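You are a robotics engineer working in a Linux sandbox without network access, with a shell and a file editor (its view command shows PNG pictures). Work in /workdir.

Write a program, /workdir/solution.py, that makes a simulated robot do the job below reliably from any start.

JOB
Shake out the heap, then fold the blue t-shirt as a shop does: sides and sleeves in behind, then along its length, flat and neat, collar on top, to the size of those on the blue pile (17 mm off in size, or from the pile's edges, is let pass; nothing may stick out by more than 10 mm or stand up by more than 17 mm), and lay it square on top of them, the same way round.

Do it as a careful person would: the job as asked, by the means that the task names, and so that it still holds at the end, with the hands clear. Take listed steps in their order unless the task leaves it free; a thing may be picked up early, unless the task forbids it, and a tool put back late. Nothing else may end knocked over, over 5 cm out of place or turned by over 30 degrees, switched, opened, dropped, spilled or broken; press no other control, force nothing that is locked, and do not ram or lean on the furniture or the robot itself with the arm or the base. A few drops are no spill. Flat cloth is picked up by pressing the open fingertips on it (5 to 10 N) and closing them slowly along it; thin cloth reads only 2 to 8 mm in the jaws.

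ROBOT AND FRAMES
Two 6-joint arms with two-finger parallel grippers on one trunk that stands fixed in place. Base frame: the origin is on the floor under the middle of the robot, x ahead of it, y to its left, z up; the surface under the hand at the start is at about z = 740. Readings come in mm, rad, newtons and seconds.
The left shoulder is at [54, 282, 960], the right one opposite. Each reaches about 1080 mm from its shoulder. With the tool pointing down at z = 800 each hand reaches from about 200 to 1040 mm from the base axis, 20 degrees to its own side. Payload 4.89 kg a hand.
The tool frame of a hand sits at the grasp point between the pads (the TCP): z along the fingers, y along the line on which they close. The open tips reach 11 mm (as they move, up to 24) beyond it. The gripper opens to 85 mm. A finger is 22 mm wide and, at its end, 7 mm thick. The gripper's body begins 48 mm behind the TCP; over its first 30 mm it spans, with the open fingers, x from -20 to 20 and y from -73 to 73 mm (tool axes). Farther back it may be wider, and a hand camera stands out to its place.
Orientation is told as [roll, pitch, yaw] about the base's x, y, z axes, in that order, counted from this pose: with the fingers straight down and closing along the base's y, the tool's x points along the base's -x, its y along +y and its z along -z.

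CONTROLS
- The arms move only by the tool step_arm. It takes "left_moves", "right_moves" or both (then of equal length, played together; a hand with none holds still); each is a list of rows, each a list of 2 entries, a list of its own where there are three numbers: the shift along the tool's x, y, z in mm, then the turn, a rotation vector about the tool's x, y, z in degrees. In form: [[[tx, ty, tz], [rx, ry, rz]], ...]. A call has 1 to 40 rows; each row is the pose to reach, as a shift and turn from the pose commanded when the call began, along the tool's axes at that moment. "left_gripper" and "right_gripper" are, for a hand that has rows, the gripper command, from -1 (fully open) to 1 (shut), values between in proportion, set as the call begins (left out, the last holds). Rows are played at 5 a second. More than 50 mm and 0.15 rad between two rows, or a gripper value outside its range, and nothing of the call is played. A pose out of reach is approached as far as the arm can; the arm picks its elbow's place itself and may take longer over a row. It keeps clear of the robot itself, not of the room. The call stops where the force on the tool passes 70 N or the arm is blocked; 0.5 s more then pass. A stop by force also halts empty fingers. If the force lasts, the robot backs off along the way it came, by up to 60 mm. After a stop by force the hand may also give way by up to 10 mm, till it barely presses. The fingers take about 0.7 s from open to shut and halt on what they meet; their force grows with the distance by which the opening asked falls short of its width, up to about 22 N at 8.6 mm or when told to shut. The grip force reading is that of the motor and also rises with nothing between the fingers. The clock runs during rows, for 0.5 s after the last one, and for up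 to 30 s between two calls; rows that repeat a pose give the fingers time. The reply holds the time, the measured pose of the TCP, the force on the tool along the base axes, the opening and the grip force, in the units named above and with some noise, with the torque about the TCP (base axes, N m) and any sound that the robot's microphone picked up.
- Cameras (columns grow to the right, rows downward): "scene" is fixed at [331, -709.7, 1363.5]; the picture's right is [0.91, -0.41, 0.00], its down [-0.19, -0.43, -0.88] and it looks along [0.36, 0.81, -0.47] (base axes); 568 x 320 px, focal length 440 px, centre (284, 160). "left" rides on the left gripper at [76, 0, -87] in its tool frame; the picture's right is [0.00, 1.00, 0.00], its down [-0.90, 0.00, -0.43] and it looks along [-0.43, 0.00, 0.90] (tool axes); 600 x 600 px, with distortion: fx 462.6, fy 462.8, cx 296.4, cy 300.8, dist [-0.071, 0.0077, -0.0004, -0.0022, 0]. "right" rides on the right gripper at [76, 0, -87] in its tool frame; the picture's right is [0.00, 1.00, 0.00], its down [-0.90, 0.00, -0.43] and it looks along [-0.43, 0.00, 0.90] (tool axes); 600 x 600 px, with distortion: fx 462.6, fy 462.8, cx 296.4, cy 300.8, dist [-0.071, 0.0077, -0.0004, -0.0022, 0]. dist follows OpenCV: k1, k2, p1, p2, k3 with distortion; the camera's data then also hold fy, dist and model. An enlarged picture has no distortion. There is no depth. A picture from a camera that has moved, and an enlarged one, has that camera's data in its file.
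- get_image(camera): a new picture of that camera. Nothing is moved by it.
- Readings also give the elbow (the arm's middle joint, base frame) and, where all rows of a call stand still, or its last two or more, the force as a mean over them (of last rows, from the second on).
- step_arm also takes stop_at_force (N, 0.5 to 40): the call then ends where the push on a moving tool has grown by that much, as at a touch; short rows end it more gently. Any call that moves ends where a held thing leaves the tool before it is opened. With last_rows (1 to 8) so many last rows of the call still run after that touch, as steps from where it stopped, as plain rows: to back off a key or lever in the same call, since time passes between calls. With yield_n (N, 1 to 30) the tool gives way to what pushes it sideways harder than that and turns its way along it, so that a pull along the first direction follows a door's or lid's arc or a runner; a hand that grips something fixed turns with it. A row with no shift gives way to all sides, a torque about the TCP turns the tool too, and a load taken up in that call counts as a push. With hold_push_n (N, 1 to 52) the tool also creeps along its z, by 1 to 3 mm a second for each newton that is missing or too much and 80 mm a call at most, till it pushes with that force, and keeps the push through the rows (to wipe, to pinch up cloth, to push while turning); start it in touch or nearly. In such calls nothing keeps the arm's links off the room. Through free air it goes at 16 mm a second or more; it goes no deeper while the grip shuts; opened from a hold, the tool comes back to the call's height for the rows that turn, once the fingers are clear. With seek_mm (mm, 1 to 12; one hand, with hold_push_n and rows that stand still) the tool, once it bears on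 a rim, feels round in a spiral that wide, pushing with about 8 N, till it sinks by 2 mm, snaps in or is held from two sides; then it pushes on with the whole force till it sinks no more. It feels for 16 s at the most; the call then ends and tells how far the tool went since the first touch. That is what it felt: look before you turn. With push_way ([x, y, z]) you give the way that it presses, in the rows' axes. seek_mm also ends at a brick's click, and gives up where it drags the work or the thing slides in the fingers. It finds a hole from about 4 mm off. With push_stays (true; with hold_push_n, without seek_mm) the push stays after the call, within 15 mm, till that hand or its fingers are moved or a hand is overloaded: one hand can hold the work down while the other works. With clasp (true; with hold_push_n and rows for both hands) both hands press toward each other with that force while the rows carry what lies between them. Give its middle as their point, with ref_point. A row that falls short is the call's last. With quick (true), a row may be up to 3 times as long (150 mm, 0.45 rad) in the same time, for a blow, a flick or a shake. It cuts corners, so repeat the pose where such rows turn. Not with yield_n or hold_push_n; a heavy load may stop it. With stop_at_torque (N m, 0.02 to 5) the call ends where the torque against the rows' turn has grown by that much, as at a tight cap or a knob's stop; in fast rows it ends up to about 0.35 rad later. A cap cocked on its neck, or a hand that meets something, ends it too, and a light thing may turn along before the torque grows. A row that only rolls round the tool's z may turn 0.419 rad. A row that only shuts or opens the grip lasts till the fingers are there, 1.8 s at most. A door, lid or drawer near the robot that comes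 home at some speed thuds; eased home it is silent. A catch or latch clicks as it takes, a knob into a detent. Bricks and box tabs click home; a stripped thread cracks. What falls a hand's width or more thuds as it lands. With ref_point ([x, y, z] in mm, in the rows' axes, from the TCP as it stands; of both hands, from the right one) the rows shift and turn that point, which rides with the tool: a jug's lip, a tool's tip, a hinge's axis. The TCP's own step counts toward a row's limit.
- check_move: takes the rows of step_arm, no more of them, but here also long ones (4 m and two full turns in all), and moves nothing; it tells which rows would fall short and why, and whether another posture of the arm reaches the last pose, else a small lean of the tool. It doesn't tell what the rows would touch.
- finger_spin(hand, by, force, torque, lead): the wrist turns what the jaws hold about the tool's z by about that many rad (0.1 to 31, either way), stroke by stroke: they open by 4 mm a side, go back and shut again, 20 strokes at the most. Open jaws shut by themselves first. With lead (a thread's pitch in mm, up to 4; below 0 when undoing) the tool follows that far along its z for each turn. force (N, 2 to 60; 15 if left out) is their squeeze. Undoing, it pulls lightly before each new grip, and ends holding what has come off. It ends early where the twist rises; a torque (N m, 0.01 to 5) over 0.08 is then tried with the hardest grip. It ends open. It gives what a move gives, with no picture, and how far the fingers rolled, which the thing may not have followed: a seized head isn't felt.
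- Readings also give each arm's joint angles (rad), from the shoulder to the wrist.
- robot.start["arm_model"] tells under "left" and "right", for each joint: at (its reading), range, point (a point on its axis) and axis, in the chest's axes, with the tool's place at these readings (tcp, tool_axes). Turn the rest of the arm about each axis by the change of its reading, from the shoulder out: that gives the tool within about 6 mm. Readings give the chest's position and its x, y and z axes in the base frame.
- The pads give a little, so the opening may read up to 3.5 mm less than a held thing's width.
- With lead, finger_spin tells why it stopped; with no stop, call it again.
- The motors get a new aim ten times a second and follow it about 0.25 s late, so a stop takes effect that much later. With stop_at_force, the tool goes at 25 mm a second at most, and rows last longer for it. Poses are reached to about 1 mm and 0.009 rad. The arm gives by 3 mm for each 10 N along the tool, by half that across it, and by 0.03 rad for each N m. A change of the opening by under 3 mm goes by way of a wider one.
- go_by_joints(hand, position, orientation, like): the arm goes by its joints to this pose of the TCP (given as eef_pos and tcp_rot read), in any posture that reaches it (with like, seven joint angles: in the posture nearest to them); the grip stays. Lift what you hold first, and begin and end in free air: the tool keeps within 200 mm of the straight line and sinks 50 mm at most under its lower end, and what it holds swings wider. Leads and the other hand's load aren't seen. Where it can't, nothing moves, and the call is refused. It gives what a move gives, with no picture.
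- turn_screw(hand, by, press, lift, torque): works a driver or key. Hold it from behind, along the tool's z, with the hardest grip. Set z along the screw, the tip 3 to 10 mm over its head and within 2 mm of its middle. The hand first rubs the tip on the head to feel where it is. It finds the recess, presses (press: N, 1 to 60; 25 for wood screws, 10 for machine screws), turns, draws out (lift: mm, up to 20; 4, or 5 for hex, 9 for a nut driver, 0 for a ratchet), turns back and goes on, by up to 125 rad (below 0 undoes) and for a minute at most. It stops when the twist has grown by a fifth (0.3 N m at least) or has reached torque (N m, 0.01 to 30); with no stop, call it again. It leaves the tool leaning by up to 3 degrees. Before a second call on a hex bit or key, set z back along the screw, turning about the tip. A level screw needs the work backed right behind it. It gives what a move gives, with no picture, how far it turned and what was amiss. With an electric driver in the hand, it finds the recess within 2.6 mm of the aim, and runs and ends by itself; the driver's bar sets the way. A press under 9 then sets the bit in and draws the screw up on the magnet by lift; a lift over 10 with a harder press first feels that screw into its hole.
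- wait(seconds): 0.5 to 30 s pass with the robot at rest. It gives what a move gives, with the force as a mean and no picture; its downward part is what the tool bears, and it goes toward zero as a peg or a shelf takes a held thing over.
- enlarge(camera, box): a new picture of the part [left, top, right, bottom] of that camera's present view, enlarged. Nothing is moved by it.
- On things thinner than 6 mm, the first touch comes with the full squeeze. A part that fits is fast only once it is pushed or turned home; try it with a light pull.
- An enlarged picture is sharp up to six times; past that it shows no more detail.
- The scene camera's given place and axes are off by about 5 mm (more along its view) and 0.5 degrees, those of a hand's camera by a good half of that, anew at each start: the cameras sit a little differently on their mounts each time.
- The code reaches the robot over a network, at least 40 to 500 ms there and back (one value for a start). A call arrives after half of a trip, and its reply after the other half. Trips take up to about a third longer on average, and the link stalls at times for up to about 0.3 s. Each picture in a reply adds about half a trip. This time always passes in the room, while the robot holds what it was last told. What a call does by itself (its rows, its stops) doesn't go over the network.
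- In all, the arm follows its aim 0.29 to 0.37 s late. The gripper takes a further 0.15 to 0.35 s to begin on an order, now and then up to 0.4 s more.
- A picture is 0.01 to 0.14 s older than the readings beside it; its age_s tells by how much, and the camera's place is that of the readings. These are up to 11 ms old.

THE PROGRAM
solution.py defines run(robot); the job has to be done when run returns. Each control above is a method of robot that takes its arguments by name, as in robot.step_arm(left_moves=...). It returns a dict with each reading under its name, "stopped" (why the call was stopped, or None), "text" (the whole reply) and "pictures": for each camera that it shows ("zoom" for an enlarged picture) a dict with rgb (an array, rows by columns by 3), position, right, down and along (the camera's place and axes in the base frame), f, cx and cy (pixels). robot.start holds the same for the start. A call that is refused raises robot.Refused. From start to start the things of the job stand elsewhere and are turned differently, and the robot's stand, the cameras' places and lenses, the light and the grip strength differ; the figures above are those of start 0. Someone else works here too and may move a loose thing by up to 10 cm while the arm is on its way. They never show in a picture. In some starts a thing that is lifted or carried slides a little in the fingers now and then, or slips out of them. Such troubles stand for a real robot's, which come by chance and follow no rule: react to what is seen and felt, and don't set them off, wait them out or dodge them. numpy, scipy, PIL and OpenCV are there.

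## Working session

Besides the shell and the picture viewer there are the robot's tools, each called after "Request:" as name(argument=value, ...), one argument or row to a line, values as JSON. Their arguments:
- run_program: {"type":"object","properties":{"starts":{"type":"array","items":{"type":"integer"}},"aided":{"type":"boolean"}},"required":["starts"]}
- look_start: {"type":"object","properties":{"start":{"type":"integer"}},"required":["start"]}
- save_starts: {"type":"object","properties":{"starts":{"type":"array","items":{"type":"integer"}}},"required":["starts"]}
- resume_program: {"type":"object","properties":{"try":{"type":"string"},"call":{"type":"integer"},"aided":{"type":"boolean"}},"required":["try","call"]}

Start 0 reads:
time_s: 0.0
left_eef_pos: [602.3, 261.2, 1020.6]
left_tcp_rot: [0.0, 0.0, 0.002]
left_ft_force: [0.5, 0.8, 0.4]
left_torque: [0.04, -0.02, 0.02]
left_grip_width: 85.4
left_finger_force: 0.1
left_joint angles: [0.045, 0.176, 0.0, 1.695, 1.871, 1.571, 0.045]
left_elbow: [133.0, 408.5, 1379.1]
right_eef_pos: [607.8, -389.3, 1102.9]
right_tcp_rot: [-0.002, 0.0, 0.002]
right_ft_force: [-0.2, 0.3, -0.5]
right_torque: [0.02, 0.0, -0.01]
right_grip_width: 85.3
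right_finger_force: 0.1
right_joint angles: [-0.19, 0.098, 0.0, 1.569, 1.669, 1.573, -0.192]
right_elbow: [102.3, -422.4, 1382.7]
chest position: [-0.0, -0.1, 960.1]
chest axes: [[1.0, 0.0004, 0.0], [-0.0004, 1.0, 0.0], [0.0, 0.0, 1.0]]
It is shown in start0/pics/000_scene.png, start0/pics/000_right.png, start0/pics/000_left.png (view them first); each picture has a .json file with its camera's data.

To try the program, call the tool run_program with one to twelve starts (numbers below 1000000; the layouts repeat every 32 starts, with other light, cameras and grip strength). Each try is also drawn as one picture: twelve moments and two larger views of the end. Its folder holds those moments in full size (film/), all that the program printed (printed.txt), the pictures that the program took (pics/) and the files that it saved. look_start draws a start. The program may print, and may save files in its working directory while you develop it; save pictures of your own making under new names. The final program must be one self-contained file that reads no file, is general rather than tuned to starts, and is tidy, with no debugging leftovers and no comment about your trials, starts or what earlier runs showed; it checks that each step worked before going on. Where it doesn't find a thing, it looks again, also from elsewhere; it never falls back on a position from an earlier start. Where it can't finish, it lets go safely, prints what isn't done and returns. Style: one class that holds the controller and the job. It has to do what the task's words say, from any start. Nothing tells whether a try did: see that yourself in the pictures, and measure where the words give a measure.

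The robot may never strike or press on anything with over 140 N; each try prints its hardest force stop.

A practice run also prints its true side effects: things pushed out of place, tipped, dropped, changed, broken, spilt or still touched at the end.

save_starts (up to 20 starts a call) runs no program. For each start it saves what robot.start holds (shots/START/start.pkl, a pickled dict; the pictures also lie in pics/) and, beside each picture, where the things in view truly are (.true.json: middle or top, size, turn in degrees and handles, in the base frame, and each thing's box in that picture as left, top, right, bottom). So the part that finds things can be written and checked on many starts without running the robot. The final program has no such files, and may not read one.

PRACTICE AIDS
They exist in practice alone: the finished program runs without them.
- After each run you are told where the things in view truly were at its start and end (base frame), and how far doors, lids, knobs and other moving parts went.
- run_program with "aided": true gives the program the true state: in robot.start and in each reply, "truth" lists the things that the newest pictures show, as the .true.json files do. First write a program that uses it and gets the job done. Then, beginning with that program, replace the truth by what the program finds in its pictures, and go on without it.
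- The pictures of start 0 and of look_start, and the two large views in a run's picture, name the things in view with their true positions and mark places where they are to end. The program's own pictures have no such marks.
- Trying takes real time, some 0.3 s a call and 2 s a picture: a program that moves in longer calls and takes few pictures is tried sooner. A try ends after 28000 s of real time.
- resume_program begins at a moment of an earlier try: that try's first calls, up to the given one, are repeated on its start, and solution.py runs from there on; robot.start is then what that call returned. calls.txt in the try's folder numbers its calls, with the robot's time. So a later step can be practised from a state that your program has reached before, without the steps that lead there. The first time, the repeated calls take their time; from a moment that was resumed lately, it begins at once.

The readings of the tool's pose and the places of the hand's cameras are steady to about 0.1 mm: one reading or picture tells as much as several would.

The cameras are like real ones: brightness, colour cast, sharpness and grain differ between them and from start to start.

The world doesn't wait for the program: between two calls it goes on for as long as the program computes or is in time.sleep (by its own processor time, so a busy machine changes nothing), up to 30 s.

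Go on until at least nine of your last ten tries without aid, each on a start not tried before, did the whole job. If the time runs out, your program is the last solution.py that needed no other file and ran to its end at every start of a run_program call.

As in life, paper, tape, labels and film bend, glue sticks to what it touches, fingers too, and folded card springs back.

```bash
cd /workdir; ls -laR . | head -50; cat start0/pics/*.json; nproc; free -g; python3 -c "import numpy, scipy, cv2, PIL; print(numpy.__version__, scipy.__version__, cv2.__version__, PIL.__version__)"; pip list 2>/dev/null | head -80
```

```text
.:
total 16
drwxr-xr-x  4 agent agent 4096 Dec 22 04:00 .
drwxr-xr-x 22 root  root  4096 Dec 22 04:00 ..
drwxr-xr-x  2 agent agent 4096 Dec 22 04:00 pics
drwxr-xr-x  3 agent agent 4096 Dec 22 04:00 start0

./pics:
total 8
drwxr-xr-x 2 agent agent 4096 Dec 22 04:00 .
drwxr-xr-x 4 agent agent 4096 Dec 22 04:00 ..

./start0:
total 12
drwxr-xr-x 3 agent agent 4096 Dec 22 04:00 .
drwxr-xr-x 4 agent agent 4096 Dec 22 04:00 ..
drwxr-xr-x 2 agent agent 4096 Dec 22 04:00 pics

./start0/pics:
total 1076
drwxr-xr-x 2 agent agent   4096 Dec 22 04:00 .
drwxr-xr-x 3 agent agent   4096 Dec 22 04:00 ..
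-rw-r--r-- 1 agent agent    273 Jan  1  1970 000_left.json
-rw-r--r-- 1 agent agent 440034 Jan  1  1970 000_left.png
-rw-r--r-- 1 agent agent    273 Jan  1  1970 000_right.json
-rw-r--r-- 1 agent agent 371186 Jan  1  1970 000_right.png
-rw-r--r-- 1 agent agent    194 Jan  1  1970 000_scene.json
-rw-r--r-- 1 agent agent 263685 Jan  1  1970 000_scene.png
{"position": [526.3, 261.6, 1106.6], "right": [-0.0009, 1.0, -0.0001], "down": [0.9016, 0.0008, 0.4325], "along": [0.4325, 0.0003, -0.9016], "f": 462.6, "cx": 296.4, "cy": 300.8, "fy": 462.8, "dist": [-0.071, 0.0077, -0.0004, -0.0022, 0], "model": "radial", "age_s": 0.045}{"position": [532.0, -389.1, 1189.0], "right": [-0.001, 1.0, -0.0015], "down": [0.9015, 0.0016, 0.4328], "along": [0.4328, -0.001, -0.9015], "f": 462.6, "cx": 296.4, "cy": 300.8, "fy": 462.8, "dist": [-0.071, 0.0077, -0.0004, -0.0022, 0], "model": "radial", "age_s": 0.041}{"position": [331.0, -709.7, 1363.5], "right": [0.9118, -0.4107, 0.0], "down": [-0.192, -0.4262, -0.884], "along": [0.3631, 0.806, -0.4674], "f": 439.6, "cx": 284.0, "cy": 160.0, "age_s": 0.043}2
               total        used        free      shared  buff/cache   available
Mem:               3           0           3           0           0           3
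Swap:              0           0           0
2.3.5 1.16.1 4.12.0 12.3.0
```

View /workdir/start0/pics/000_scene.png

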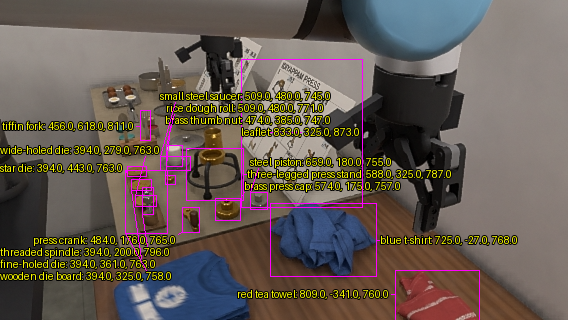

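View /workdir/start0/pics/000_left.png

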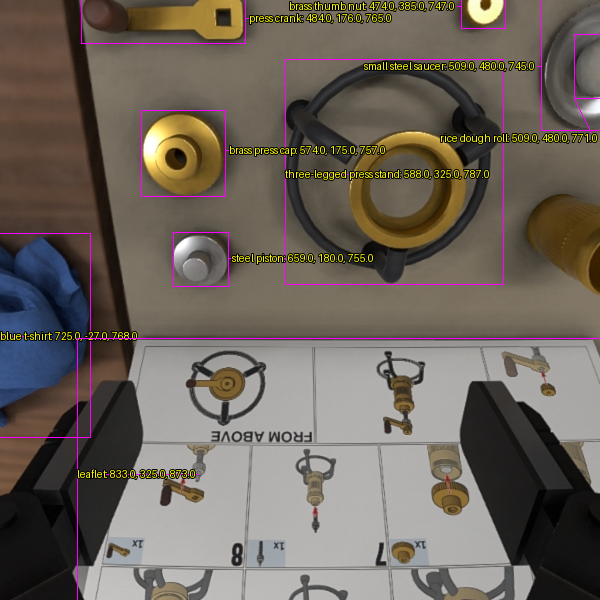

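View /workdir/start0/pics/000_right.png

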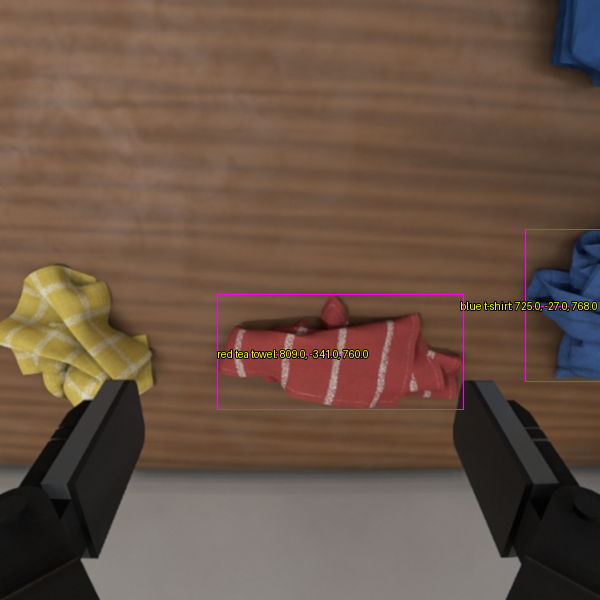

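Request:
save_starts(
  starts=[0,1,2,3,4,5,6,7,8,9,10,11,12,13,14,15],
)

```text
shots/0: start.pkl, pics/000_scene.true.json, pics/000_right.true.json, pics/000_left.true.json
shots/1: start.pkl, pics/000_scene.true.json, pics/000_right.true.json, pics/000_left.true.json
shots/2: start.pkl, pics/000_scene.true.json, pics/000_right.true.json, pics/000_left.true.json
shots/3: start.pkl, pics/000_scene.true.json, pics/000_right.true.json, pics/000_left.true.json
shots/4: start.pkl, pics/000_scene.true.json, pics/000_right.true.json, pics/000_left.true.json
shots/5: start.pkl, pics/000_scene.true.json, pics/000_right.true.json, pics/000_left.true.json
shots/6: start.pkl, pics/000_scene.true.json, pics/000_right.true.json, pics/000_left.true.json
shots/7: start.pkl, pics/000_scene.true.json, pics/000_right.true.json, pics/000_left.true.json
shots/8: start.pkl, pics/000_scene.true.json, pics/000_right.true.json, pics/000_left.true.json
shots/9: start.pkl, pics/000_scene.true.json, pics/000_right.true.json, pics/000_left.true.json
shots/10: start.pkl, pics/000_scene.true.json, pics/000_right.true.json, pics/000_left.true.json
shots/11: start.pkl, pics/000_scene.true.json, pics/000_right.true.json, pics/000_left.true.json
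shots/12: start.pkl, pics/000_scene.true.json, pics/000_right.true.json, pics/000_left.true.json
shots/13: start.pkl, pics/000_scene.true.json, pics/000_right.true.json, pics/000_left.true.json
shots/14: start.pkl, pics/000_scene.true.json, pics/000_right.true.json, pics/000_left.true.json
shots/15: start.pkl, pics/000_scene.true.json, pics/000_right.true.json, pics/000_left.true.json
```

Request:
look_start(
  start=1,
)

```text
time_s: 0.0
left_eef_pos: [701.4, 259.4, 1015.2]
left_tcp_rot: [0.0, 0.0, 0.0]
left_ft_force: [0.1, 1.5, -0.4]
left_torque: [0.01, -0.03, 0.01]
left_grip_width: 85.1
left_finger_force: 0.1
left_joint angles: [0.042, 0.403, 0.0, 1.408, 1.812, 1.571, 0.042]
left_elbow: [227.1, 408.2, 1354.0]
right_eef_pos: [556.8, -261.1, 1010.0]
right_tcp_rot: [0.0, 0.0, 0.0]
right_ft_force: [-0.8, -0.1, 0.0]
right_torque: [0.01, 0.0, -0.01]
right_grip_width: 85.1
right_finger_force: 0.1
right_joint angles: [0.049, 0.082, 0.0, 1.831, 1.913, 1.571, 0.049]
right_elbow: [94.8, -411.9, 1384.7]
chest position: [-0.0, 0.1, 959.9]
chest axes: [[1.0, 0.0, 0.0], [0.0, 1.0, 0.0], [0.0, 0.0, 1.0]]
pictures: runs/002_start1/pics/000_scene.png, runs/002_start1/pics/000_right.png, runs/002_start1/pics/000_left.png
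```

```bash
cd /workdir; cat shots/0/pics/*.true.json; echo; python3 -c "
import pickle
d=pickle.load(open('shots/0/start.pkl','rb'))
for k,v in d.items():
    if k!='pictures': print(k, v)
print({k:(v if k!='rgb' else v.shape) for k,v in d['pictures']['left'].items()})
"
mkdir -p view; python3 -c "
import pickle, numpy as np, cv2
ims=[]
for i in range(16):
    d=pickle.load(open(f'shots/{i}/start.pkl','rb'))
    im=d['pictures']['scene']['rgb'].copy()
    cv2.putText(im,str(i),(5,25),0,0.9,(255,255,0),2)
    ims.append(cv2.resize(im,(568,320)))
for j in range(2):
    g=np.vstack([np.hstack(ims[j*8+k*2:j*8+k*2+2]) for k in range(4)])
    cv2.imwrite(f'view/scenes{j}.png',g[:,:,::-1])
"
```

```text
{"time_s": 0.0, "things": [{"name": "blue t-shirt", "centre": [725.0, -27.0, 768.0], "corners": [[639.0, 56.0, 753.0], [704.0, -137.0, 751.0], [839.0, -82.0, 747.0], [735.0, 72.0, 778.0]], "top_z": 813.0, "own_corners": [[663.0, -6.0, 742.0], [687.0, -94.0, 742.0], [716.0, -123.0, 741.0], [686.0, 58.0, 741.0]], "lies_open": 0.2, "neck": [824.0, -53.0, 742.0], "box": [-22, 233, 90, 437]}, {"name": "three-legged press stand", "centre": [588.0, 325.0, 787.0], "size": [150.0, 159.0, 94.0], "yaw": -90.0, "tilt": 0, "foot_top_z": [740.0, 834.0], "box": [285, 59, 503, 284]}, {"name": "brass press cap", "centre": [574.0, 175.0, 757.0], "size": [60.0, 60.0, 34.0], "yaw": 90.0, "tilt": 0, "foot_top_z": [740.0, 774.0], "box": [141, 110, 225, 196]}, {"name": "steel piston", "centre": [659.0, 180.0, 755.0], "size": [44.0, 44.0, 30.0], "yaw": 90.0, "tilt": 0, "foot_top_z": [740.0, 770.0], "box": [173, 232, 228, 286]}, {"name": "leaflet", "centre": [833.0, 325.0, 873.0], "size": [420.0, 193.0, 265.0], "yaw": -90.0, "tilt": 0, "foot_top_z": [740.0, 1005.0], "box": [77, 338, 612, 614]}, {"name":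 "press crank", "centre": [484.0, 176.0, 765.0], "size": [93.0, 24.0, 50.0], "yaw": -90.0, "tilt": 0, "foot_top_z": [740.0, 790.0], "box": [81, -9, 245, 43]}, {"name": "threaded spindle", "centre": [394.0, 200.0, 796.0], "size": [24.0, 24.0, 97.0], "yaw": 90.0, "tilt": 0, "foot_top_z": [748.0, 845.0]}, {"name": "brass thumb nut", "centre": [474.0, 385.0, 747.0], "size": [25.0, 25.0, 15.0], "yaw": 90.0, "tilt": 0, "foot_top_z": [740.0, 755.0], "box": [461, -14, 505, 28]}, {"name": "wide-holed die", "centre": [394.0, 279.0, 763.0], "size": [51.0, 51.0, 3.0], "yaw": 90.0, "tilt": 0, "foot_top_z": [762.0, 765.0]}, {"name": "rice dough roll", "centre": [509.0, 480.0, 771.0], "size": [41.0, 41.0, 55.0], "yaw": 90.0, "tilt": 0, "foot_top_z": [744.0, 799.0], "box": [574, 34, 608, 98]}, {"name": "fine-holed die", "centre": [394.0, 361.0, 763.0], "size": [51.0, 51.0, 3.0], "yaw": 90.0, "tilt": 0, "foot_top_z": [762.0, 765.0]}, {"name": "wooden die board", "centre": [394.0, 325.0, 758.0], "size": [300.0, 60.0, 36.0], "yaw": -90.0, "tilt": 0, "foot_top_z": [740.0, 776.0]}, {"name": "small steel saucer", "centre": [509.0, 480.0, 745.0], "size": [86.0, 82.0, 10.0], "yaw": 90.0, "tilt": 0, "foot_top_z": [740.0, 750.0], "box": [541, -2, 609, 130]}, {"name": "star die", "centre": [394.0, 443.0, 763.0], "size": [51.0, 51.0, 3.0], "yaw": 90.0, "tilt": 0, "foot_top_z": [762.0, 765.0]}, {"name": "red tea towel", "centre": [809.0, -341.0, 760.0], "corners": [[767.0, -450.0, 759.0], [822.0, -477.0, 757.0], [863.0, -201.0, 756.0], [818.0, -196.0, 741.0]], "top_z": 794.0, "own_corners": [[735.0, -352.0, 741.0], [830.0, -455.0, 741.0], [864.0, -275.0, 767.0], [818.0, -196.0, 741.0]], "lies_open": 0.19}, {"name": "tiffin fork", "centre": [456.0, 618.0, 811.0], "size": [3.0, 22.0, 130.0], "yaw": -90.0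, "tilt": 2, "foot_top_z": [746.0, 876.0]}]}{"time_s": 0.0, "things": [{"name": "blue t-shirt", "centre": [725.0, -27.0, 768.0], "corners": [[639.0, 56.0, 753.0], [704.0, -137.0, 751.0], [839.0, -82.0, 747.0], [735.0, 72.0, 778.0]], "top_z": 813.0, "own_corners": [[663.0, -6.0, 742.0], [687.0, -94.0, 742.0], [716.0, -123.0, 741.0], [686.0, 58.0, 741.0]], "lies_open": 0.2, "neck": [824.0, -53.0, 742.0], "box": [525, 229, 612, 381]}, {"name": "three-legged press stand", "centre": [588.0, 325.0, 787.0], "size": [150.0, 159.0, 94.0], "yaw": -90.0, "tilt": 0, "foot_top_z": [740.0, 834.0]}, {"name": "brass press cap", "centre": [574.0, 175.0, 757.0], "size": [60.0, 60.0, 34.0], "yaw": 90.0, "tilt": 0, "foot_top_z": [740.0, 774.0]}, {"name": "steel piston", "centre": [659.0, 180.0, 755.0], "size": [44.0, 44.0, 30.0], "yaw": 90.0, "tilt": 0, "foot_top_z": [740.0, 770.0]}, {"name": "leaflet", "centre": [833.0, 325.0, 873.0], "size": [420.0, 193.0, 265.0], "yaw": -90.0, "tilt": 0, "foot_top_z": [740.0, 1005.0]}, {"name": "press crank", "centre": [484.0, 176.0, 765.0], "size": [93.0, 24.0, 50.0], "yaw": -90.0, "tilt": 0, "foot_top_z": [740.0, 790.0]}, {"name": "threaded spindle", "centre": [394.0, 200.0, 796.0], "size": [24.0, 24.0, 97.0], "yaw": 90.0, "tilt": 0, "foot_top_z": [748.0, 845.0]}, {"name": "brass thumb nut", "centre": [474.0, 385.0, 747.0], "size": [25.0, 25.0, 15.0], "yaw": 90.0, "tilt": 0, "foot_top_z": [740.0, 755.0]}, {"name": "wide-holed die", "centre": [394.0, 279.0, 763.0], "size": [51.0, 51.0, 3.0], "yaw": 90.0, "tilt": 0, "foot_top_z": [762.0, 765.0]}, {"name": "rice dough roll", "centre": [509.0, 480.0, 771.0], "size": [41.0, 41.0, 55.0], "yaw": 90.0, "tilt": 0, "foot_top_z": [744.0, 799.0]}, {"name": "fine-holed die", "centre": [394.0, 361.0, 763.0], "size":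 [51.0, 51.0, 3.0], "yaw": 90.0, "tilt": 0, "foot_top_z": [762.0, 765.0]}, {"name": "wooden die board", "centre": [394.0, 325.0, 758.0], "size": [300.0, 60.0, 36.0], "yaw": -90.0, "tilt": 0, "foot_top_z": [740.0, 776.0]}, {"name": "small steel saucer", "centre": [509.0, 480.0, 745.0], "size": [86.0, 82.0, 10.0], "yaw": 90.0, "tilt": 0, "foot_top_z": [740.0, 750.0]}, {"name": "star die", "centre": [394.0, 443.0, 763.0], "size": [51.0, 51.0, 3.0], "yaw": 90.0, "tilt": 0, "foot_top_z": [762.0, 765.0]}, {"name": "red tea towel", "centre": [809.0, -341.0, 760.0], "corners": [[767.0, -450.0, 759.0], [822.0, -477.0, 757.0], [863.0, -201.0, 756.0], [818.0, -196.0, 741.0]], "top_z": 794.0, "own_corners": [[735.0, -352.0, 741.0], [830.0, -455.0, 741.0], [864.0, -275.0, 767.0], [818.0, -196.0, 741.0]], "lies_open": 0.19, "box": [217, 294, 463, 409]}, {"name": "tiffin fork", "centre": [456.0, 618.0, 811.0], "size": [3.0, 22.0, 130.0], "yaw": -90.0, "tilt": 2, "foot_top_z": [746.0, 876.0]}]}{"time_s": 0.0, "things": [{"name": "blue t-shirt", "centre": [725.0, -27.0, 768.0], "corners": [[639.0, 56.0, 753.0], [704.0, -137.0, 751.0], [839.0, -82.0, 747.0], [735.0, 72.0, 778.0]], "top_z": 813.0, "own_corners": [[663.0, -6.0, 742.0], [687.0, -94.0, 742.0], [716.0, -123.0, 741.0], [686.0, 58.0, 741.0]], "lies_open": 0.2, "neck": [824.0, -53.0, 742.0], "box": [270, 203, 376, 276]}, {"name": "three-legged press stand", "centre": [588.0, 325.0, 787.0], "size": [150.0, 159.0, 94.0], "yaw": -90.0, "tilt": 0, "foot_top_z": [740.0, 834.0], "box": [186, 148, 243, 200]}, {"name": "brass press cap", "centre": [574.0, 175.0, 757.0], "size": [60.0, 60.0, 34.0], "yaw": 90.0, "tilt": 0, "foot_top_z": [740.0, 774.0], "box": [215, 198, 240, 220]}, {"name": "steel piston", "centre": [659.0, 180.0, 755.0],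 "size": [44.0, 44.0, 30.0], "yaw": 90.0, "tilt": 0, "foot_top_z": [740.0, 770.0], "box": [250, 192, 267, 209]}, {"name": "leaflet", "centre": [833.0, 325.0, 873.0], "size": [420.0, 193.0, 265.0], "yaw": -90.0, "tilt": 0, "foot_top_z": [740.0, 1005.0], "box": [241, 59, 362, 207]}, {"name": "press crank", "centre": [484.0, 176.0, 765.0], "size": [93.0, 24.0, 50.0], "yaw": -90.0, "tilt": 0, "foot_top_z": [740.0, 790.0], "box": [182, 207, 199, 232]}, {"name": "threaded spindle", "centre": [394.0, 200.0, 796.0], "size": [24.0, 24.0, 97.0], "yaw": 90.0, "tilt": 0, "foot_top_z": [748.0, 845.0], "box": [142, 187, 153, 214]}, {"name": "brass thumb nut", "centre": [474.0, 385.0, 747.0], "size": [25.0, 25.0, 15.0], "yaw": 90.0, "tilt": 0, "foot_top_z": [740.0, 755.0], "box": [165, 175, 175, 184]}, {"name": "wide-holed die", "centre": [394.0, 279.0, 763.0], "size": [51.0, 51.0, 3.0], "yaw": 90.0, "tilt": 0, "foot_top_z": [762.0, 765.0], "box": [135, 195, 156, 206]}, {"name": "rice dough roll", "centre": [509.0, 480.0, 771.0], "size": [41.0, 41.0, 55.0], "yaw": 90.0, "tilt": 0, "foot_top_z": [744.0, 799.0], "box": [166, 145, 182, 166]}, {"name": "fine-holed die", "centre": [394.0, 361.0, 763.0], "size": [51.0, 51.0, 3.0], "yaw": 90.0, "tilt": 0, "foot_top_z": [762.0, 765.0], "box": [131, 179, 151, 190]}, {"name": "wooden die board", "centre": [394.0, 325.0, 758.0], "size": [300.0, 60.0, 36.0], "yaw": -90.0, "tilt": 0, "foot_top_z": [740.0, 776.0], "box": [125, 170, 167, 233]}, {"name": "small steel saucer", "centre": [509.0, 480.0, 745.0], "size": [86.0, 82.0, 10.0], "yaw": 90.0, "tilt": 0, "foot_top_z": [740.0, 750.0], "box": [160, 156, 190, 170]}, {"name": "star die", "centre": [394.0, 443.0, 763.0], "size": [51.0, 51.0, 3.0], "yaw": 90.0, "tilt": 0, "foot_top_z": [762.0, 765.0],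 "box": [127, 166, 146, 176]}, {"name": "red tea towel", "centre": [809.0, -341.0, 760.0], "corners": [[767.0, -450.0, 759.0], [822.0, -477.0, 757.0], [863.0, -201.0, 756.0], [818.0, -196.0, 741.0]], "top_z": 794.0, "own_corners": [[735.0, -352.0, 741.0], [830.0, -455.0, 741.0], [864.0, -275.0, 767.0], [818.0, -196.0, 741.0]], "lies_open": 0.19, "box": [395, 270, 479, 320]}, {"name": "tiffin fork", "centre": [456.0, 618.0, 811.0], "size": [3.0, 22.0, 130.0], "yaw": -90.0, "tilt": 2, "foot_top_z": [746.0, 876.0], "box": [140, 110, 150, 140]}]}
stopped None
text time_s: 0.0
left_eef_pos: [602.3, 261.2, 1020.6]
left_tcp_rot: [0.0, 0.0, 0.002]
left_ft_force: [0.5, 0.8, 0.4]
left_torque: [0.04, -0.02, 0.02]
left_grip_width: 85.4
left_finger_force: 0.1
left_joint angles: [0.045, 0.176, 0.0, 1.695, 1.871, 1.571, 0.045]
left_elbow: [133.0, 408.5, 1379.1]
right_eef_pos: [607.8, -389.3, 1102.9]
right_tcp_rot: [-0.002, 0.0, 0.002]
right_ft_force: [-0.2, 0.3, -0.5]
right_torque: [0.02, 0.0, -0.01]
right_grip_width: 85.3
right_finger_force: 0.1
right_joint angles: [-0.19, 0.098, 0.0, 1.569, 1.669, 1.573, -0.192]
right_elbow: [102.3, -422.4, 1382.7]
chest position: [-0.0, -0.1, 960.1]
chest axes: [[1.0, 0.0004, 0.0], [-0.0004, 1.0, 0.0], [0.0, 0.0, 1.0]]
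time_s 0.0
left_eef_pos [602.3, 261.2, 1020.6]
left_tcp_rot [0.0, 0.0, 0.002]
left_ft_force [0.5, 0.8, 0.4]
left_torque [0.04, -0.02, 0.02]
left_grip_width 85.4
left_finger_force 0.1
left_joint angles [0.045, 0.176, 0.0, 1.695, 1.871, 1.571, 0.045]
left_elbow [133.0, 408.5, 1379.1]
right_eef_pos [607.8, -389.3, 1102.9]
right_tcp_rot [-0.002, 0.0, 0.002]
right_ft_force [-0.2, 0.3, -0.5]
right_torque [0.02, 0.0, -0.01]
right_grip_width 85.3
right_finger_force 0.1
right_joint angles [-0.19, 0.098, 0.0, 1.569, 1.669, 1.573, -0.192]
right_elbow [102.3, -422.4, 1382.7]
chest position [-0.0, -0.1, 960.1]
chest axes [[1.0, 0.0004, 0.0], [-0.0004, 1.0, 0.0], [0.0, 0.0, 1.0]]
arm_model {'left': {'at': [0.04555, 0.17593, 0.0, 1.69489, 1.87117, 1.57045, 0.04625], 'range': [[-2.96706, 2.96706], [-1.65806, 1.95477], [0.0, 0.0], [0.03491, 2.86234], [-1.15192, 4.76475], [-2.96706, 2.96706], [-3.05433, 3.05433]], 'point': [[60.0, 420.0, 0.0], [53.7, 282.1, 0.0], [53.7, 282.1, 0.0], [134.0, 409.6, 418.4], [508.1, 392.6, 302.6], [502.3, 265.7, 302.6], [602.2, 261.1, 202.6]], 'axis': [[0.0, 0.0, -1.0], [0.0455, 0.999, 0.0], [0.0, 0.0, 0.0], [0.0455, 0.999, 0.0], [-0.0455, -0.999, 0.0], [0.999, -0.0455, 0.0003], [-0.0003, 0.0003, 1.0]], 'slides': [False, False, False, False, False, False, False], 'tcp': [602.3, 261.1, 60.5], 'tool_axes': [[-1.0, -0.0006, -0.0003], [-0.0006, 1.0, -0.0003], [0.0003, -0.0003, -1.0]]}, 'right': {'at': [-0.19059, 0.09826, 0.0, 1.56992, 1.66871, 1.57254, -0.19129], 'range': [[-2.96706, 2.96706], [-1.65806, 1.95477], [0.0, 0.0], [0.03491, 2.86234], [-1.15192, 4.76475], [-2.96706, 2.96706], [-3.05433, 3.05433]], 'point': [[60.0, -420.0, 0.0], [86.1, -284.5, 0.0], [86.1, -284.5, 0.0], [102.3, -421.0, 422.9], [485.3, -494.9, 384.9], [509.4, -370.2, 384.9], [607.6, -389.4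, 284.9]], 'axis': [[0.0, 0.0, 1.0], [0.1894, 0.9819, 0.0], [0.0, 0.0, 0.0], [0.1894, 0.9819, 0.0], [-0.1894, -0.9819, 0.0], [-0.9819, 0.1894, -0.0006], [0.0003, -0.0018, -1.0]], 'slides': [False, False, False, False, False, False, False], 'tcp': [607.7, -389.6, 142.9], 'tool_axes': [[-1.0, -0.0007, -0.0003], [-0.0007, 1.0, -0.0018], [0.0003, -0.0018, -1.0]]}}
{'position': array([ 526.3,  261.6, 1106.6]), 'right': array([-9.e-04,  1.e+00, -1.e-04]), 'down': array([9.016e-01, 8.000e-04, 4.325e-01]), 'along': array([ 4.325e-01,  3.000e-04, -9.016e-01]), 'f': 462.6, 'cx': 296.4, 'cy': 300.8, 'fy': 462.8, 'dist': array([-0.071 ,  0.0077, -0.0004, -0.0022,  0.    ]), 'model': 'radial', 'age_s': 0.045, 'rgb': (600, 600, 3)}
```

View /workdir/view/scenes0.png

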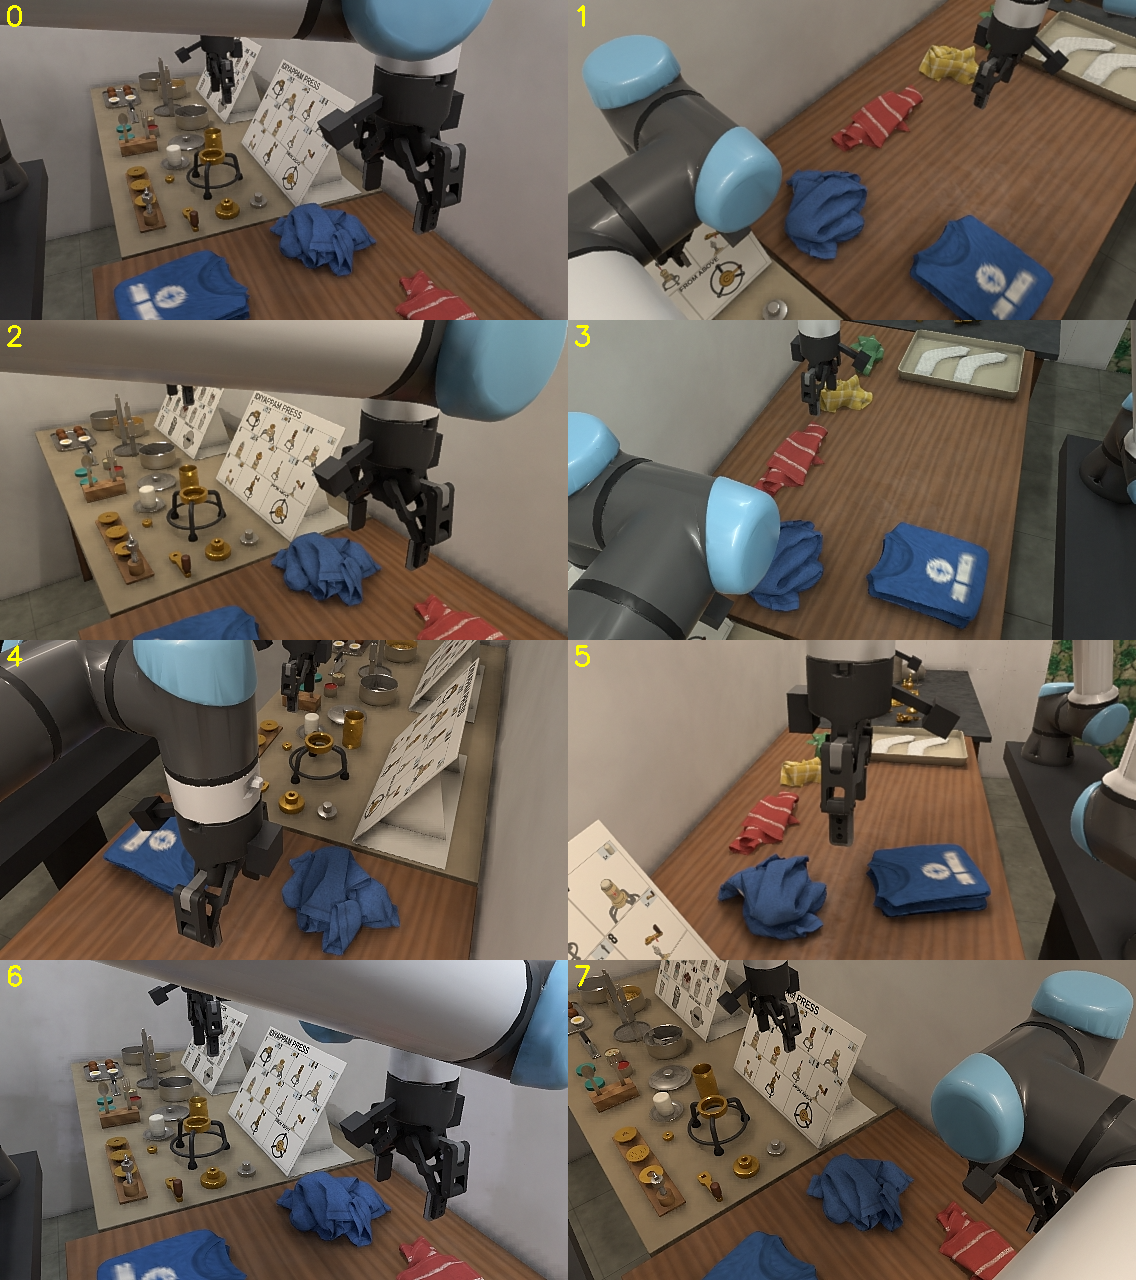

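View /workdir/view/scenes1.png

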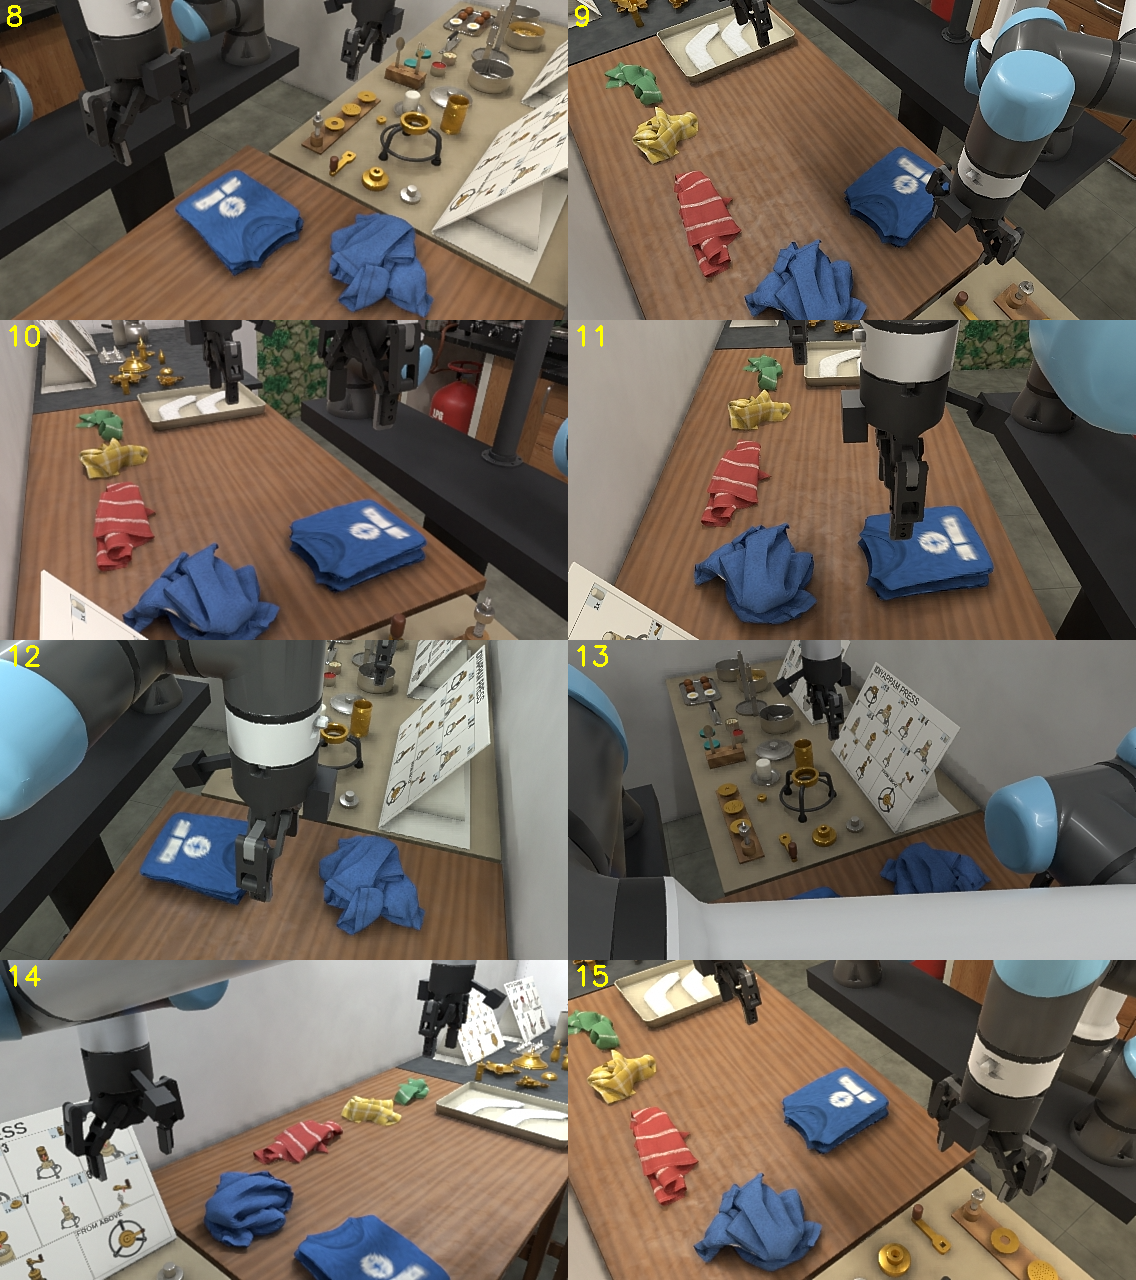

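```bash
cd /workdir; python3 -c "
import json,glob,pickle
for i in range(16):
    seen={}
    for f in glob.glob(f'shots/{i}/pics/*.true.json'):
        for t in json.load(open(f))['things']:
            seen[t['name']]=t
    d=pickle.load(open(f'shots/{i}/start.pkl','rb'))
    print(i,d['left_eef_pos'],d['right_eef_pos'],d['chest position'], d['pictures']['scene']['position'],d['pictures']['left']['f'])
    for n,t in seen.items():
        if 'corners' in t or 'pile' in n or 'tray' in n or 'leaflet' in n: print('   ',{k:v for k,v in t.items() if k not in ('box','corners')})
" | cut -c1-330
cat > solution.py <<'E'
import numpy as np, json
from scipy.spatial.transform import Rotation as Rot
R0=np.diag([-1.,1,-1])
def run(robot):
    st=robot.start
    print(st.keys())
    for t in st.get('truth',[]): print(t)
    def go(hand,p,rpy):
        r=robot.go_by_joints(hand=hand,position=list(p),orientation=list(rpy))
        print(r['text'][:600])
        r=robot.get_image(camera=hand)
        for t in r.get('truth',[]):
            if 'corners' in t or 'pile' in t['name']: print(t)
    go('right',(550,-450,1250),(0,0.447,0))
    go('left',(550,0,1250),(0,0.447,0))
    go('left',(450,0,1000),(0,0.447,0))
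    go('right',(550,-850,1250),(0,0.447,0))
    robot.get_image(camera='scene')
E
```

```text
0 [602.3, 261.2, 1020.6] [607.8, -389.3, 1102.9] [-0.0, -0.1, 960.1] [ 331.  -709.7 1363.5] 462.6
    {'name': 'blue t-shirt', 'centre': [725.0, -27.0, 768.0], 'top_z': 813.0, 'own_corners': [[663.0, -6.0, 742.0], [687.0, -94.0, 742.0], [716.0, -123.0, 741.0], [686.0, 58.0, 741.0]], 'lies_open': 0.2, 'neck': [824.0, -53.0, 742.0]}
    {'name': 'leaflet', 'centre': [833.0, 325.0, 873.0], 'size': [420.0, 193.0, 265.0], 'yaw': -90.0, 'tilt': 0, 'foot_top_z': [740.0, 1005.0]}
    {'name': 'red tea towel', 'centre': [809.0, -341.0, 760.0], 'top_z': 794.0, 'own_corners': [[735.0, -352.0, 741.0], [830.0, -455.0, 741.0], [864.0, -275.0, 767.0], [818.0, -196.0, 741.0]], 'lies_open': 0.19}
1 [701.4, 259.4, 1015.2] [556.8, -261.1, 1010.0] [-0.0, 0.1, 959.9] [ 359.3  367.7 1541.3] 462.6
    {'name': 'blue t-shirt', 'centre': [741.0, 10.0, 768.0], 'top_z': 813.0, 'own_corners': [[677.0, 25.0, 742.0], [710.0, -61.0, 742.0], [741.0, -87.0, 741.0], [693.0, 90.0, 741.0]], 'lies_open': 0.2, 'neck': [841.0, -6.0, 742.0]}
    {'name': 'leaflet', 'centre': [833.0, 375.0, 873.0], 'size': [420.0, 193.0, 265.0], 'yaw': -90.0, 'tilt': 0, 'foot_top_z': [740.0, 1005.0]}
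    {'name': 'red tea towel', 'centre': [809.0, -292.0, 760.0], 'top_z': 794.0, 'own_corners': [[735.0, -302.0, 741.0], [830.0, -405.0, 741.0], [864.0, -225.0, 767.0], [818.0, -146.0, 741.0]], 'lies_open': 0.19}
2 [601.8, 259.0, 1099.8] [616.0, -325.7, 1063.8] [0.0, -0.1, 960.0] [ 294.9 -612.8 1338.9] 462.6
    {'name': 'blue t-shirt', 'centre': [785.0, -20.0, 768.0], 'top_z': 813.0, 'own_corners': [[724.0, 5.0, 742.0], [743.0, -85.0, 742.0], [771.0, -115.0, 741.0], [749.0, 67.0, 741.0]], 'lies_open': 0.2, 'neck': [882.0, -50.0, 742.0]}
    {'name': 'red tea towel', 'centre': [859.0, -341.0, 760.0], 'top_z': 794.0, 'own_corners': [[785.0, -351.0, 741.0], [880.0, -455.0, 741.0], [914.0, -275.0, 767.0], [868.0, -196.0, 741.0]], 'lies_open': 0.19}
    {'name': 'leaflet', 'centre': [883.0, 325.0, 873.0], 'size': [420.0, 193.0, 265.0], 'yaw': -90.0, 'tilt': 0, 'foot_top_z': [740.0, 1005.0]}
3 [674.6, 297.3, 1043.1] [699.6, -233.2, 1006.0] [0.1, 0.1, 960.0] [ 404.   443.2 1543.2] 462.6
    {'name': 'blue t-shirt', 'centre': [713.0, 9.0, 768.0], 'top_z': 813.0, 'own_corners': [[653.0, 36.0, 742.0], [668.0, -55.0, 742.0], [694.0, -86.0, 741.0], [682.0, 97.0, 741.0]], 'lies_open': 0.2, 'neck': [808.0, -27.0, 742.0]}
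    {'name': 'red tea towel', 'centre': [809.0, -292.0, 760.0], 'top_z': 794.0, 'own_corners': [[735.0, -302.0, 741.0], [830.0, -405.0, 741.0], [864.0, -225.0, 767.0], [818.0, -146.0, 741.0]], 'lies_open': 0.19}
    {'name': 'leaflet', 'centre': [833.0, 375.0, 873.0], 'size': [420.0, 193.0, 265.0], 'yaw': -90.0, 'tilt': 0, 'foot_top_z': [740.0, 1005.0]}
    {'name': 'yellow napkin', 'centre': [802.0, -577.0, 760.0], 'top_z': 797.0, 'own_corners': [[786.0, -508.0, 741.0], [845.0, -605.0, 741.0], [843.0, -666.0, 741.0], [718.0, -553.0, 741.0]], 'lies_open': 0.23}
4 [574.8, 221.4, 999.1] [697.8, -292.3, 1033.6] [0.1, -0.1, 960.1] [ 856.9 -526.1 1427. ] 462.6
    {'name': 'blue t-shirt', 'centre': [748.0, -40.0, 768.0], 'top_z': 813.0, 'own_corners': [[683.0, -40.0, 742.0], [735.0, -116.0, 742.0], [772.0, -133.0, 741.0], [683.0, 27.0, 741.0]], 'lies_open': 0.21, 'neck': [850.0, -31.0, 742.0]}
    {'name': 'red tea towel', 'centre': [809.0, -341.0, 760.0], 'top_z': 794.0, 'own_corners': [[735.0, -352.0, 741.0], [830.0, -455.0, 741.0], [864.0, -275.0, 767.0], [818.0, -196.0, 741.0]], 'lies_open': 0.19}
    {'name': 'leaflet', 'centre': [833.0, 325.0, 873.0], 'size': [420.0, 193.0, 265.0], 'yaw': -90.0, 'tilt': 0, 'foot_top_z': [740.0, 1005.0]}
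    {'name': 'yellow napkin', 'centre': [803.0, -626.0, 760.0], 'top_z': 797.0, 'own_corners': [[786.0, -558.0, 741.0], [846.0, -655.0, 741.0], [844.0, -715.0, 741.0], [718.0, -603.0, 741.0]], 'lies_open': 0.23}
5 [522.1, 546.9, 1097.8] [559.3, -38.8, 1037.5] [0.1, 0.0, 960.1] [ 466.2  934.7 1312.8] 462.6
    {'name': 'blue t-shirt', 'centre': [705.0, 296.0, 768.0], 'top_z': 813.0, 'own_corners': [[640.0, 302.0, 742.0], [685.0, 222.0, 742.0], [720.0, 201.0, 741.0], [646.0, 369.0, 741.0]], 'lies_open': 0.2, 'neck': [807.0, 295.0, 742.0]}
    {'name': 'red tea towel', 'centre': [809.0, 8.0, 760.0], 'top_z': 794.0, 'own_corners': [[735.0, -2.0, 741.0], [830.0, -105.0, 741.0], [864.0, 75.0, 767.0], [818.0, 154.0, 741.0]], 'lies_open': 0.19}
    {'name': 'leaflet', 'centre': [833.0, 675.0, 873.0], 'size': [420.0, 193.0, 265.0], 'yaw': -90.0, 'tilt': 0, 'foot_top_z': [740.0, 1005.0]}
6 [519.4, 292.3, 1076.3] [619.0, -192.8, 999.1] [0.1, 0.0, 960.0] [ 287.8 -525.9 1298.2] 462.6
    {'name': 'blue t-shirt', 'centre': [707.0, 97.0, 768.0], 'top_z': 813.0, 'own_corners': [[644.0, 115.0, 742.0], [673.0, 28.0, 742.0], [704.0, 1.0, 741.0], [663.0, 179.0, 741.0]], 'lies_open': 0.2, 'neck': [807.0, 77.0, 742.0]}
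    {'name': 'red tea towel', 'centre': [759.0, -192.0, 760.0], 'top_z': 794.0, 'own_corners': [[685.0, -202.0, 741.0], [780.0, -305.0, 741.0], [814.0, -125.0, 767.0], [768.0, -46.0, 741.0]], 'lies_open': 0.19}
    {'name': 'yellow napkin', 'centre': [752.0, -477.0, 760.0], 'top_z': 797.0, 'own_corners': [[736.0, -408.0, 741.0], [795.0, -505.0, 741.0], [793.0, -566.0, 741.0], [668.0, -453.0, 741.0]], 'lies_open': 0.23}
    {'name': 'leaflet', 'centre': [783.0, 475.0, 873.0], 'size': [420.0, 193.0, 265.0], 'yaw': -90.0, 'tilt': 0, 'foot_top_z': [740.0, 1005.0]}
7 [643.1, 260.6, 1062.3] [657.9, -258.5, 1064.7] [0.0, -0.1, 960.0] [ 290.5 -399.9 1540.9] 462.6
    {'name': 'blue t-shirt', 'centre': [678.0, 44.0, 768.0], 'top_z': 813.0, 'own_corners': [[615.0, 62.0, 742.0], [644.0, -25.0, 742.0], [674.0, -52.0, 741.0], [634.0, 126.0, 741.0]], 'lies_open': 0.2, 'neck': [778.0, 24.0, 742.0]}
    {'name': 'leaflet', 'centre': [783.0, 425.0, 873.0], 'size': [420.0, 193.0, 265.0], 'yaw': -90.0, 'tilt': 0, 'foot_top_z': [740.0, 1005.0]}
    {'name': 'red tea towel', 'centre': [759.0, -242.0, 760.0], 'top_z': 794.0, 'own_corners': [[685.0, -252.0, 741.0], [780.0, -355.0, 741.0], [814.0, -175.0, 767.0], [768.0, -96.0, 741.0]], 'lies_open': 0.19}
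    {'name': 'yellow napkin', 'centre': [752.0, -527.0, 760.0], 'top_z': 797.0, 'own_corners': [[736.0, -458.0, 741.0], [795.0, -555.0, 741.0], [793.0, -616.0, 741.0], [668.0, -503.0, 741.0]], 'lies_open': 0.23}
8 [558.2, 226.3, 1015.8] [511.0, -230.4, 1097.7] [-0.0, -0.1, 960.0] [ 902.5 -471.9 1436.2] 462.6
    {'name': 'blue t-shirt', 'centre': [740.0, 27.0, 768.0], 'top_z': 813.0, 'own_corners': [[677.0, 45.0, 742.0], [706.0, -42.0, 742.0], [736.0, -69.0, 741.0], [696.0, 109.0, 741.0]], 'lies_open': 0.2, 'neck': [840.0, 7.0, 742.0]}
    {'name': 'leaflet', 'centre': [883.0, 375.0, 873.0], 'size': [420.0, 193.0, 265.0], 'yaw': -90.0, 'tilt': 0, 'foot_top_z': [740.0, 1005.0]}
9 [512.7, 547.5, 1006.3] [560.6, 3.8, 1075.2] [-0.1, 0.0, 960.1] [ 804.7  681.  1536. ] 462.6
    {'name': 'blue t-shirt', 'centre': [711.0, 397.0, 768.0], 'top_z': 813.0, 'own_corners': [[652.0, 425.0, 742.0], [665.0, 334.0, 742.0], [690.0, 302.0, 741.0], [682.0, 485.0, 741.0]], 'lies_open': 0.2, 'neck': [806.0, 360.0, 742.0]}
    {'name': 'red tea towel', 'centre': [809.0, 108.0, 760.0], 'top_z': 794.0, 'own_corners': [[735.0, 98.0, 741.0], [830.0, -5.0, 741.0], [864.0, 175.0, 767.0], [818.0, 254.0, 741.0]], 'lies_open': 0.19}
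    {'name': 'leaflet', 'centre': [833.0, 775.0, 873.0], 'size': [420.0, 193.0, 265.0], 'yaw': -90.0, 'tilt': 0, 'foot_top_z': [740.0, 1005.0]}
    {'name': 'yellow napkin', 'centre': [802.0, -177.0, 760.0], 'top_z': 797.0, 'own_corners': [[786.0, -108.0, 741.0], [845.0, -205.0, 741.0], [843.0, -266.0, 741.0], [718.0, -153.0, 741.0]], 'lies_open': 0.23}
10 [504.8, 243.6, 1102.0] [552.5, -94.9, 1024.2] [0.1, 0.2, 960.0] [ 773.1  618.7 1268. ] 462.6
    {'name': 'blue t-shirt', 'centre': [668.0, 106.0, 768.0], 'top_z': 813.0, 'own_corners': [[603.0, 114.0, 742.0], [644.0, 32.0, 742.0], [678.0, 10.0, 741.0], [612.0, 180.0, 741.0]], 'lies_open': 0.2, 'neck': [769.0, 101.0, 742.0]}
    {'name': 'red tea towel', 'centre': [759.0, -192.0, 760.0], 'top_z': 794.0, 'own_corners': [[685.0, -202.0, 741.0], [780.0, -305.0, 741.0], [814.0, -125.0, 767.0], [768.0, -46.0, 741.0]], 'lies_open': 0.19}
11 [537.0, 161.0, 1071.8] [639.9, -208.3, 1088.5] [0.0, 0.0, 959.7] [ 603.5  505.5 1382. ] 462.6
    {'name': 'blue t-shirt', 'centre': [734.0, -10.0, 768.0], 'top_z': 813.0, 'own_corners': [[669.0, 0.0, 742.0], [708.0, -83.0, 742.0], [741.0, -106.0, 741.0], [680.0, 66.0, 741.0]], 'lies_open': 0.2, 'neck': [835.0, -18.0, 742.0]}
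    {'name': 'red tea towel', 'centre': [809.0, -292.0, 760.0], 'top_z': 794.0, 'own_corners': [[735.0, -302.0, 741.0], [830.0, -405.0, 741.0], [864.0, -225.0, 767.0], [818.0, -146.0, 741.0]], 'lies_open': 0.19}
    {'name': 'leaflet', 'centre': [833.0, 375.0, 873.0], 'size': [420.0, 193.0, 265.0], 'yaw': -90.0, 'tilt': 0, 'foot_top_z': [740.0, 1005.0]}
12 [682.0, 283.7, 1051.9] [637.4, -245.0, 1080.6] [0.0, -0.0, 960.1] [ 733.8 -521.2 1439.6] 462.6
    {'name': 'blue t-shirt', 'centre': [738.0, 6.0, 768.0], 'top_z': 813.0, 'own_corners': [[680.0, 36.0, 742.0], [691.0, -56.0, 742.0], [716.0, -88.0, 741.0], [711.0, 95.0, 741.0]], 'lies_open': 0.2, 'neck': [832.0, -33.0, 742.0]}
    {'name': 'leaflet', 'centre': [833.0, 375.0, 873.0], 'size': [420.0, 193.0, 265.0], 'yaw': -90.0, 'tilt': 0, 'foot_top_z': [740.0, 1005.0]}
    {'name': 'red tea towel', 'centre': [809.0, -292.0, 760.0], 'top_z': 794.0, 'own_corners': [[735.0, -302.0, 741.0], [830.0, -405.0, 741.0], [864.0, -225.0, 767.0], [818.0, -146.0, 741.0]], 'lies_open': 0.19}
13 [551.1, 247.4, 1040.3] [650.8, -340.2, 1002.2] [0.0, 0.1, 959.9] [ 282.8 -515.7 1494.4] 462.6
    {'name': 'blue t-shirt', 'centre': [687.0, -16.0, 768.0], 'top_z': 813.0, 'own_corners': [[623.0, -2.0, 742.0], [656.0, -87.0, 742.0], [688.0, -113.0, 741.0], [638.0, 64.0, 741.0]], 'lies_open': 0.21, 'neck': [788.0, -31.0, 742.0]}
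    {'name': 'red tea towel', 'centre': [759.0, -291.0, 760.0], 'top_z': 794.0, 'own_corners': [[685.0, -302.0, 741.0], [780.0, -405.0, 741.0], [814.0, -225.0, 767.0], [768.0, -146.0, 741.0]], 'lies_open': 0.19}
    {'name': 'leaflet', 'centre': [783.0, 375.0, 873.0], 'size': [420.0, 193.0, 265.0], 'yaw': -90.0, 'tilt': 0, 'foot_top_z': [740.0, 1005.0]}
    {'name': 'yellow napkin', 'centre': [753.0, -576.0, 760.0], 'top_z': 797.0, 'own_corners': [[736.0, -508.0, 741.0], [796.0, -605.0, 741.0], [794.0, -665.0, 741.0], [668.0, -553.0, 741.0]], 'lies_open': 0.23}
14 [659.3, 382.6, 1021.6] [527.1, -190.3, 1078.8] [0.1, -0.0, 960.1] [ 170.   610.6 1311.3] 462.6
    {'name': 'blue t-shirt', 'centre': [755.0, 112.0, 768.0], 'top_z': 813.0, 'own_corners': [[693.0, 132.0, 742.0], [718.0, 44.0, 742.0], [748.0, 16.0, 741.0], [714.0, 196.0, 741.0]], 'lies_open': 0.21, 'neck': [854.0, 89.0, 742.0]}
    {'name': 'leaflet', 'centre': [883.0, 475.0, 873.0], 'size': [420.0, 193.0, 265.0], 'yaw': -90.0, 'tilt': 0, 'foot_top_z': [740.0, 1005.0]}
15 [546.4, 400.1, 1097.5] [585.0, -116.3, 1064.0] [0.1, 0.1, 960.1] [ 844.7  547.4 1517.7] 462.6
    {'name': 'blue t-shirt', 'centre': [733.0, 114.0, 768.0], 'top_z': 813.0, 'own_corners': [[669.0, 129.0, 742.0], [701.0, 43.0, 742.0], [732.0, 17.0, 741.0], [686.0, 194.0, 741.0]], 'lies_open': 0.2, 'neck': [833.0, 97.0, 742.0]}
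    {'name': 'red tea towel', 'centre': [809.0, -192.0, 760.0], 'top_z': 794.0, 'own_corners': [[735.0, -202.0, 741.0], [830.0, -305.0, 741.0], [864.0, -125.0, 767.0], [818.0, -46.0, 741.0]], 'lies_open': 0.19}
    {'name': 'leaflet', 'centre': [833.0, 475.0, 873.0], 'size': [420.0, 193.0, 265.0], 'yaw': -90.0, 'tilt': 0, 'foot_top_z': [740.0, 1005.0]}
```

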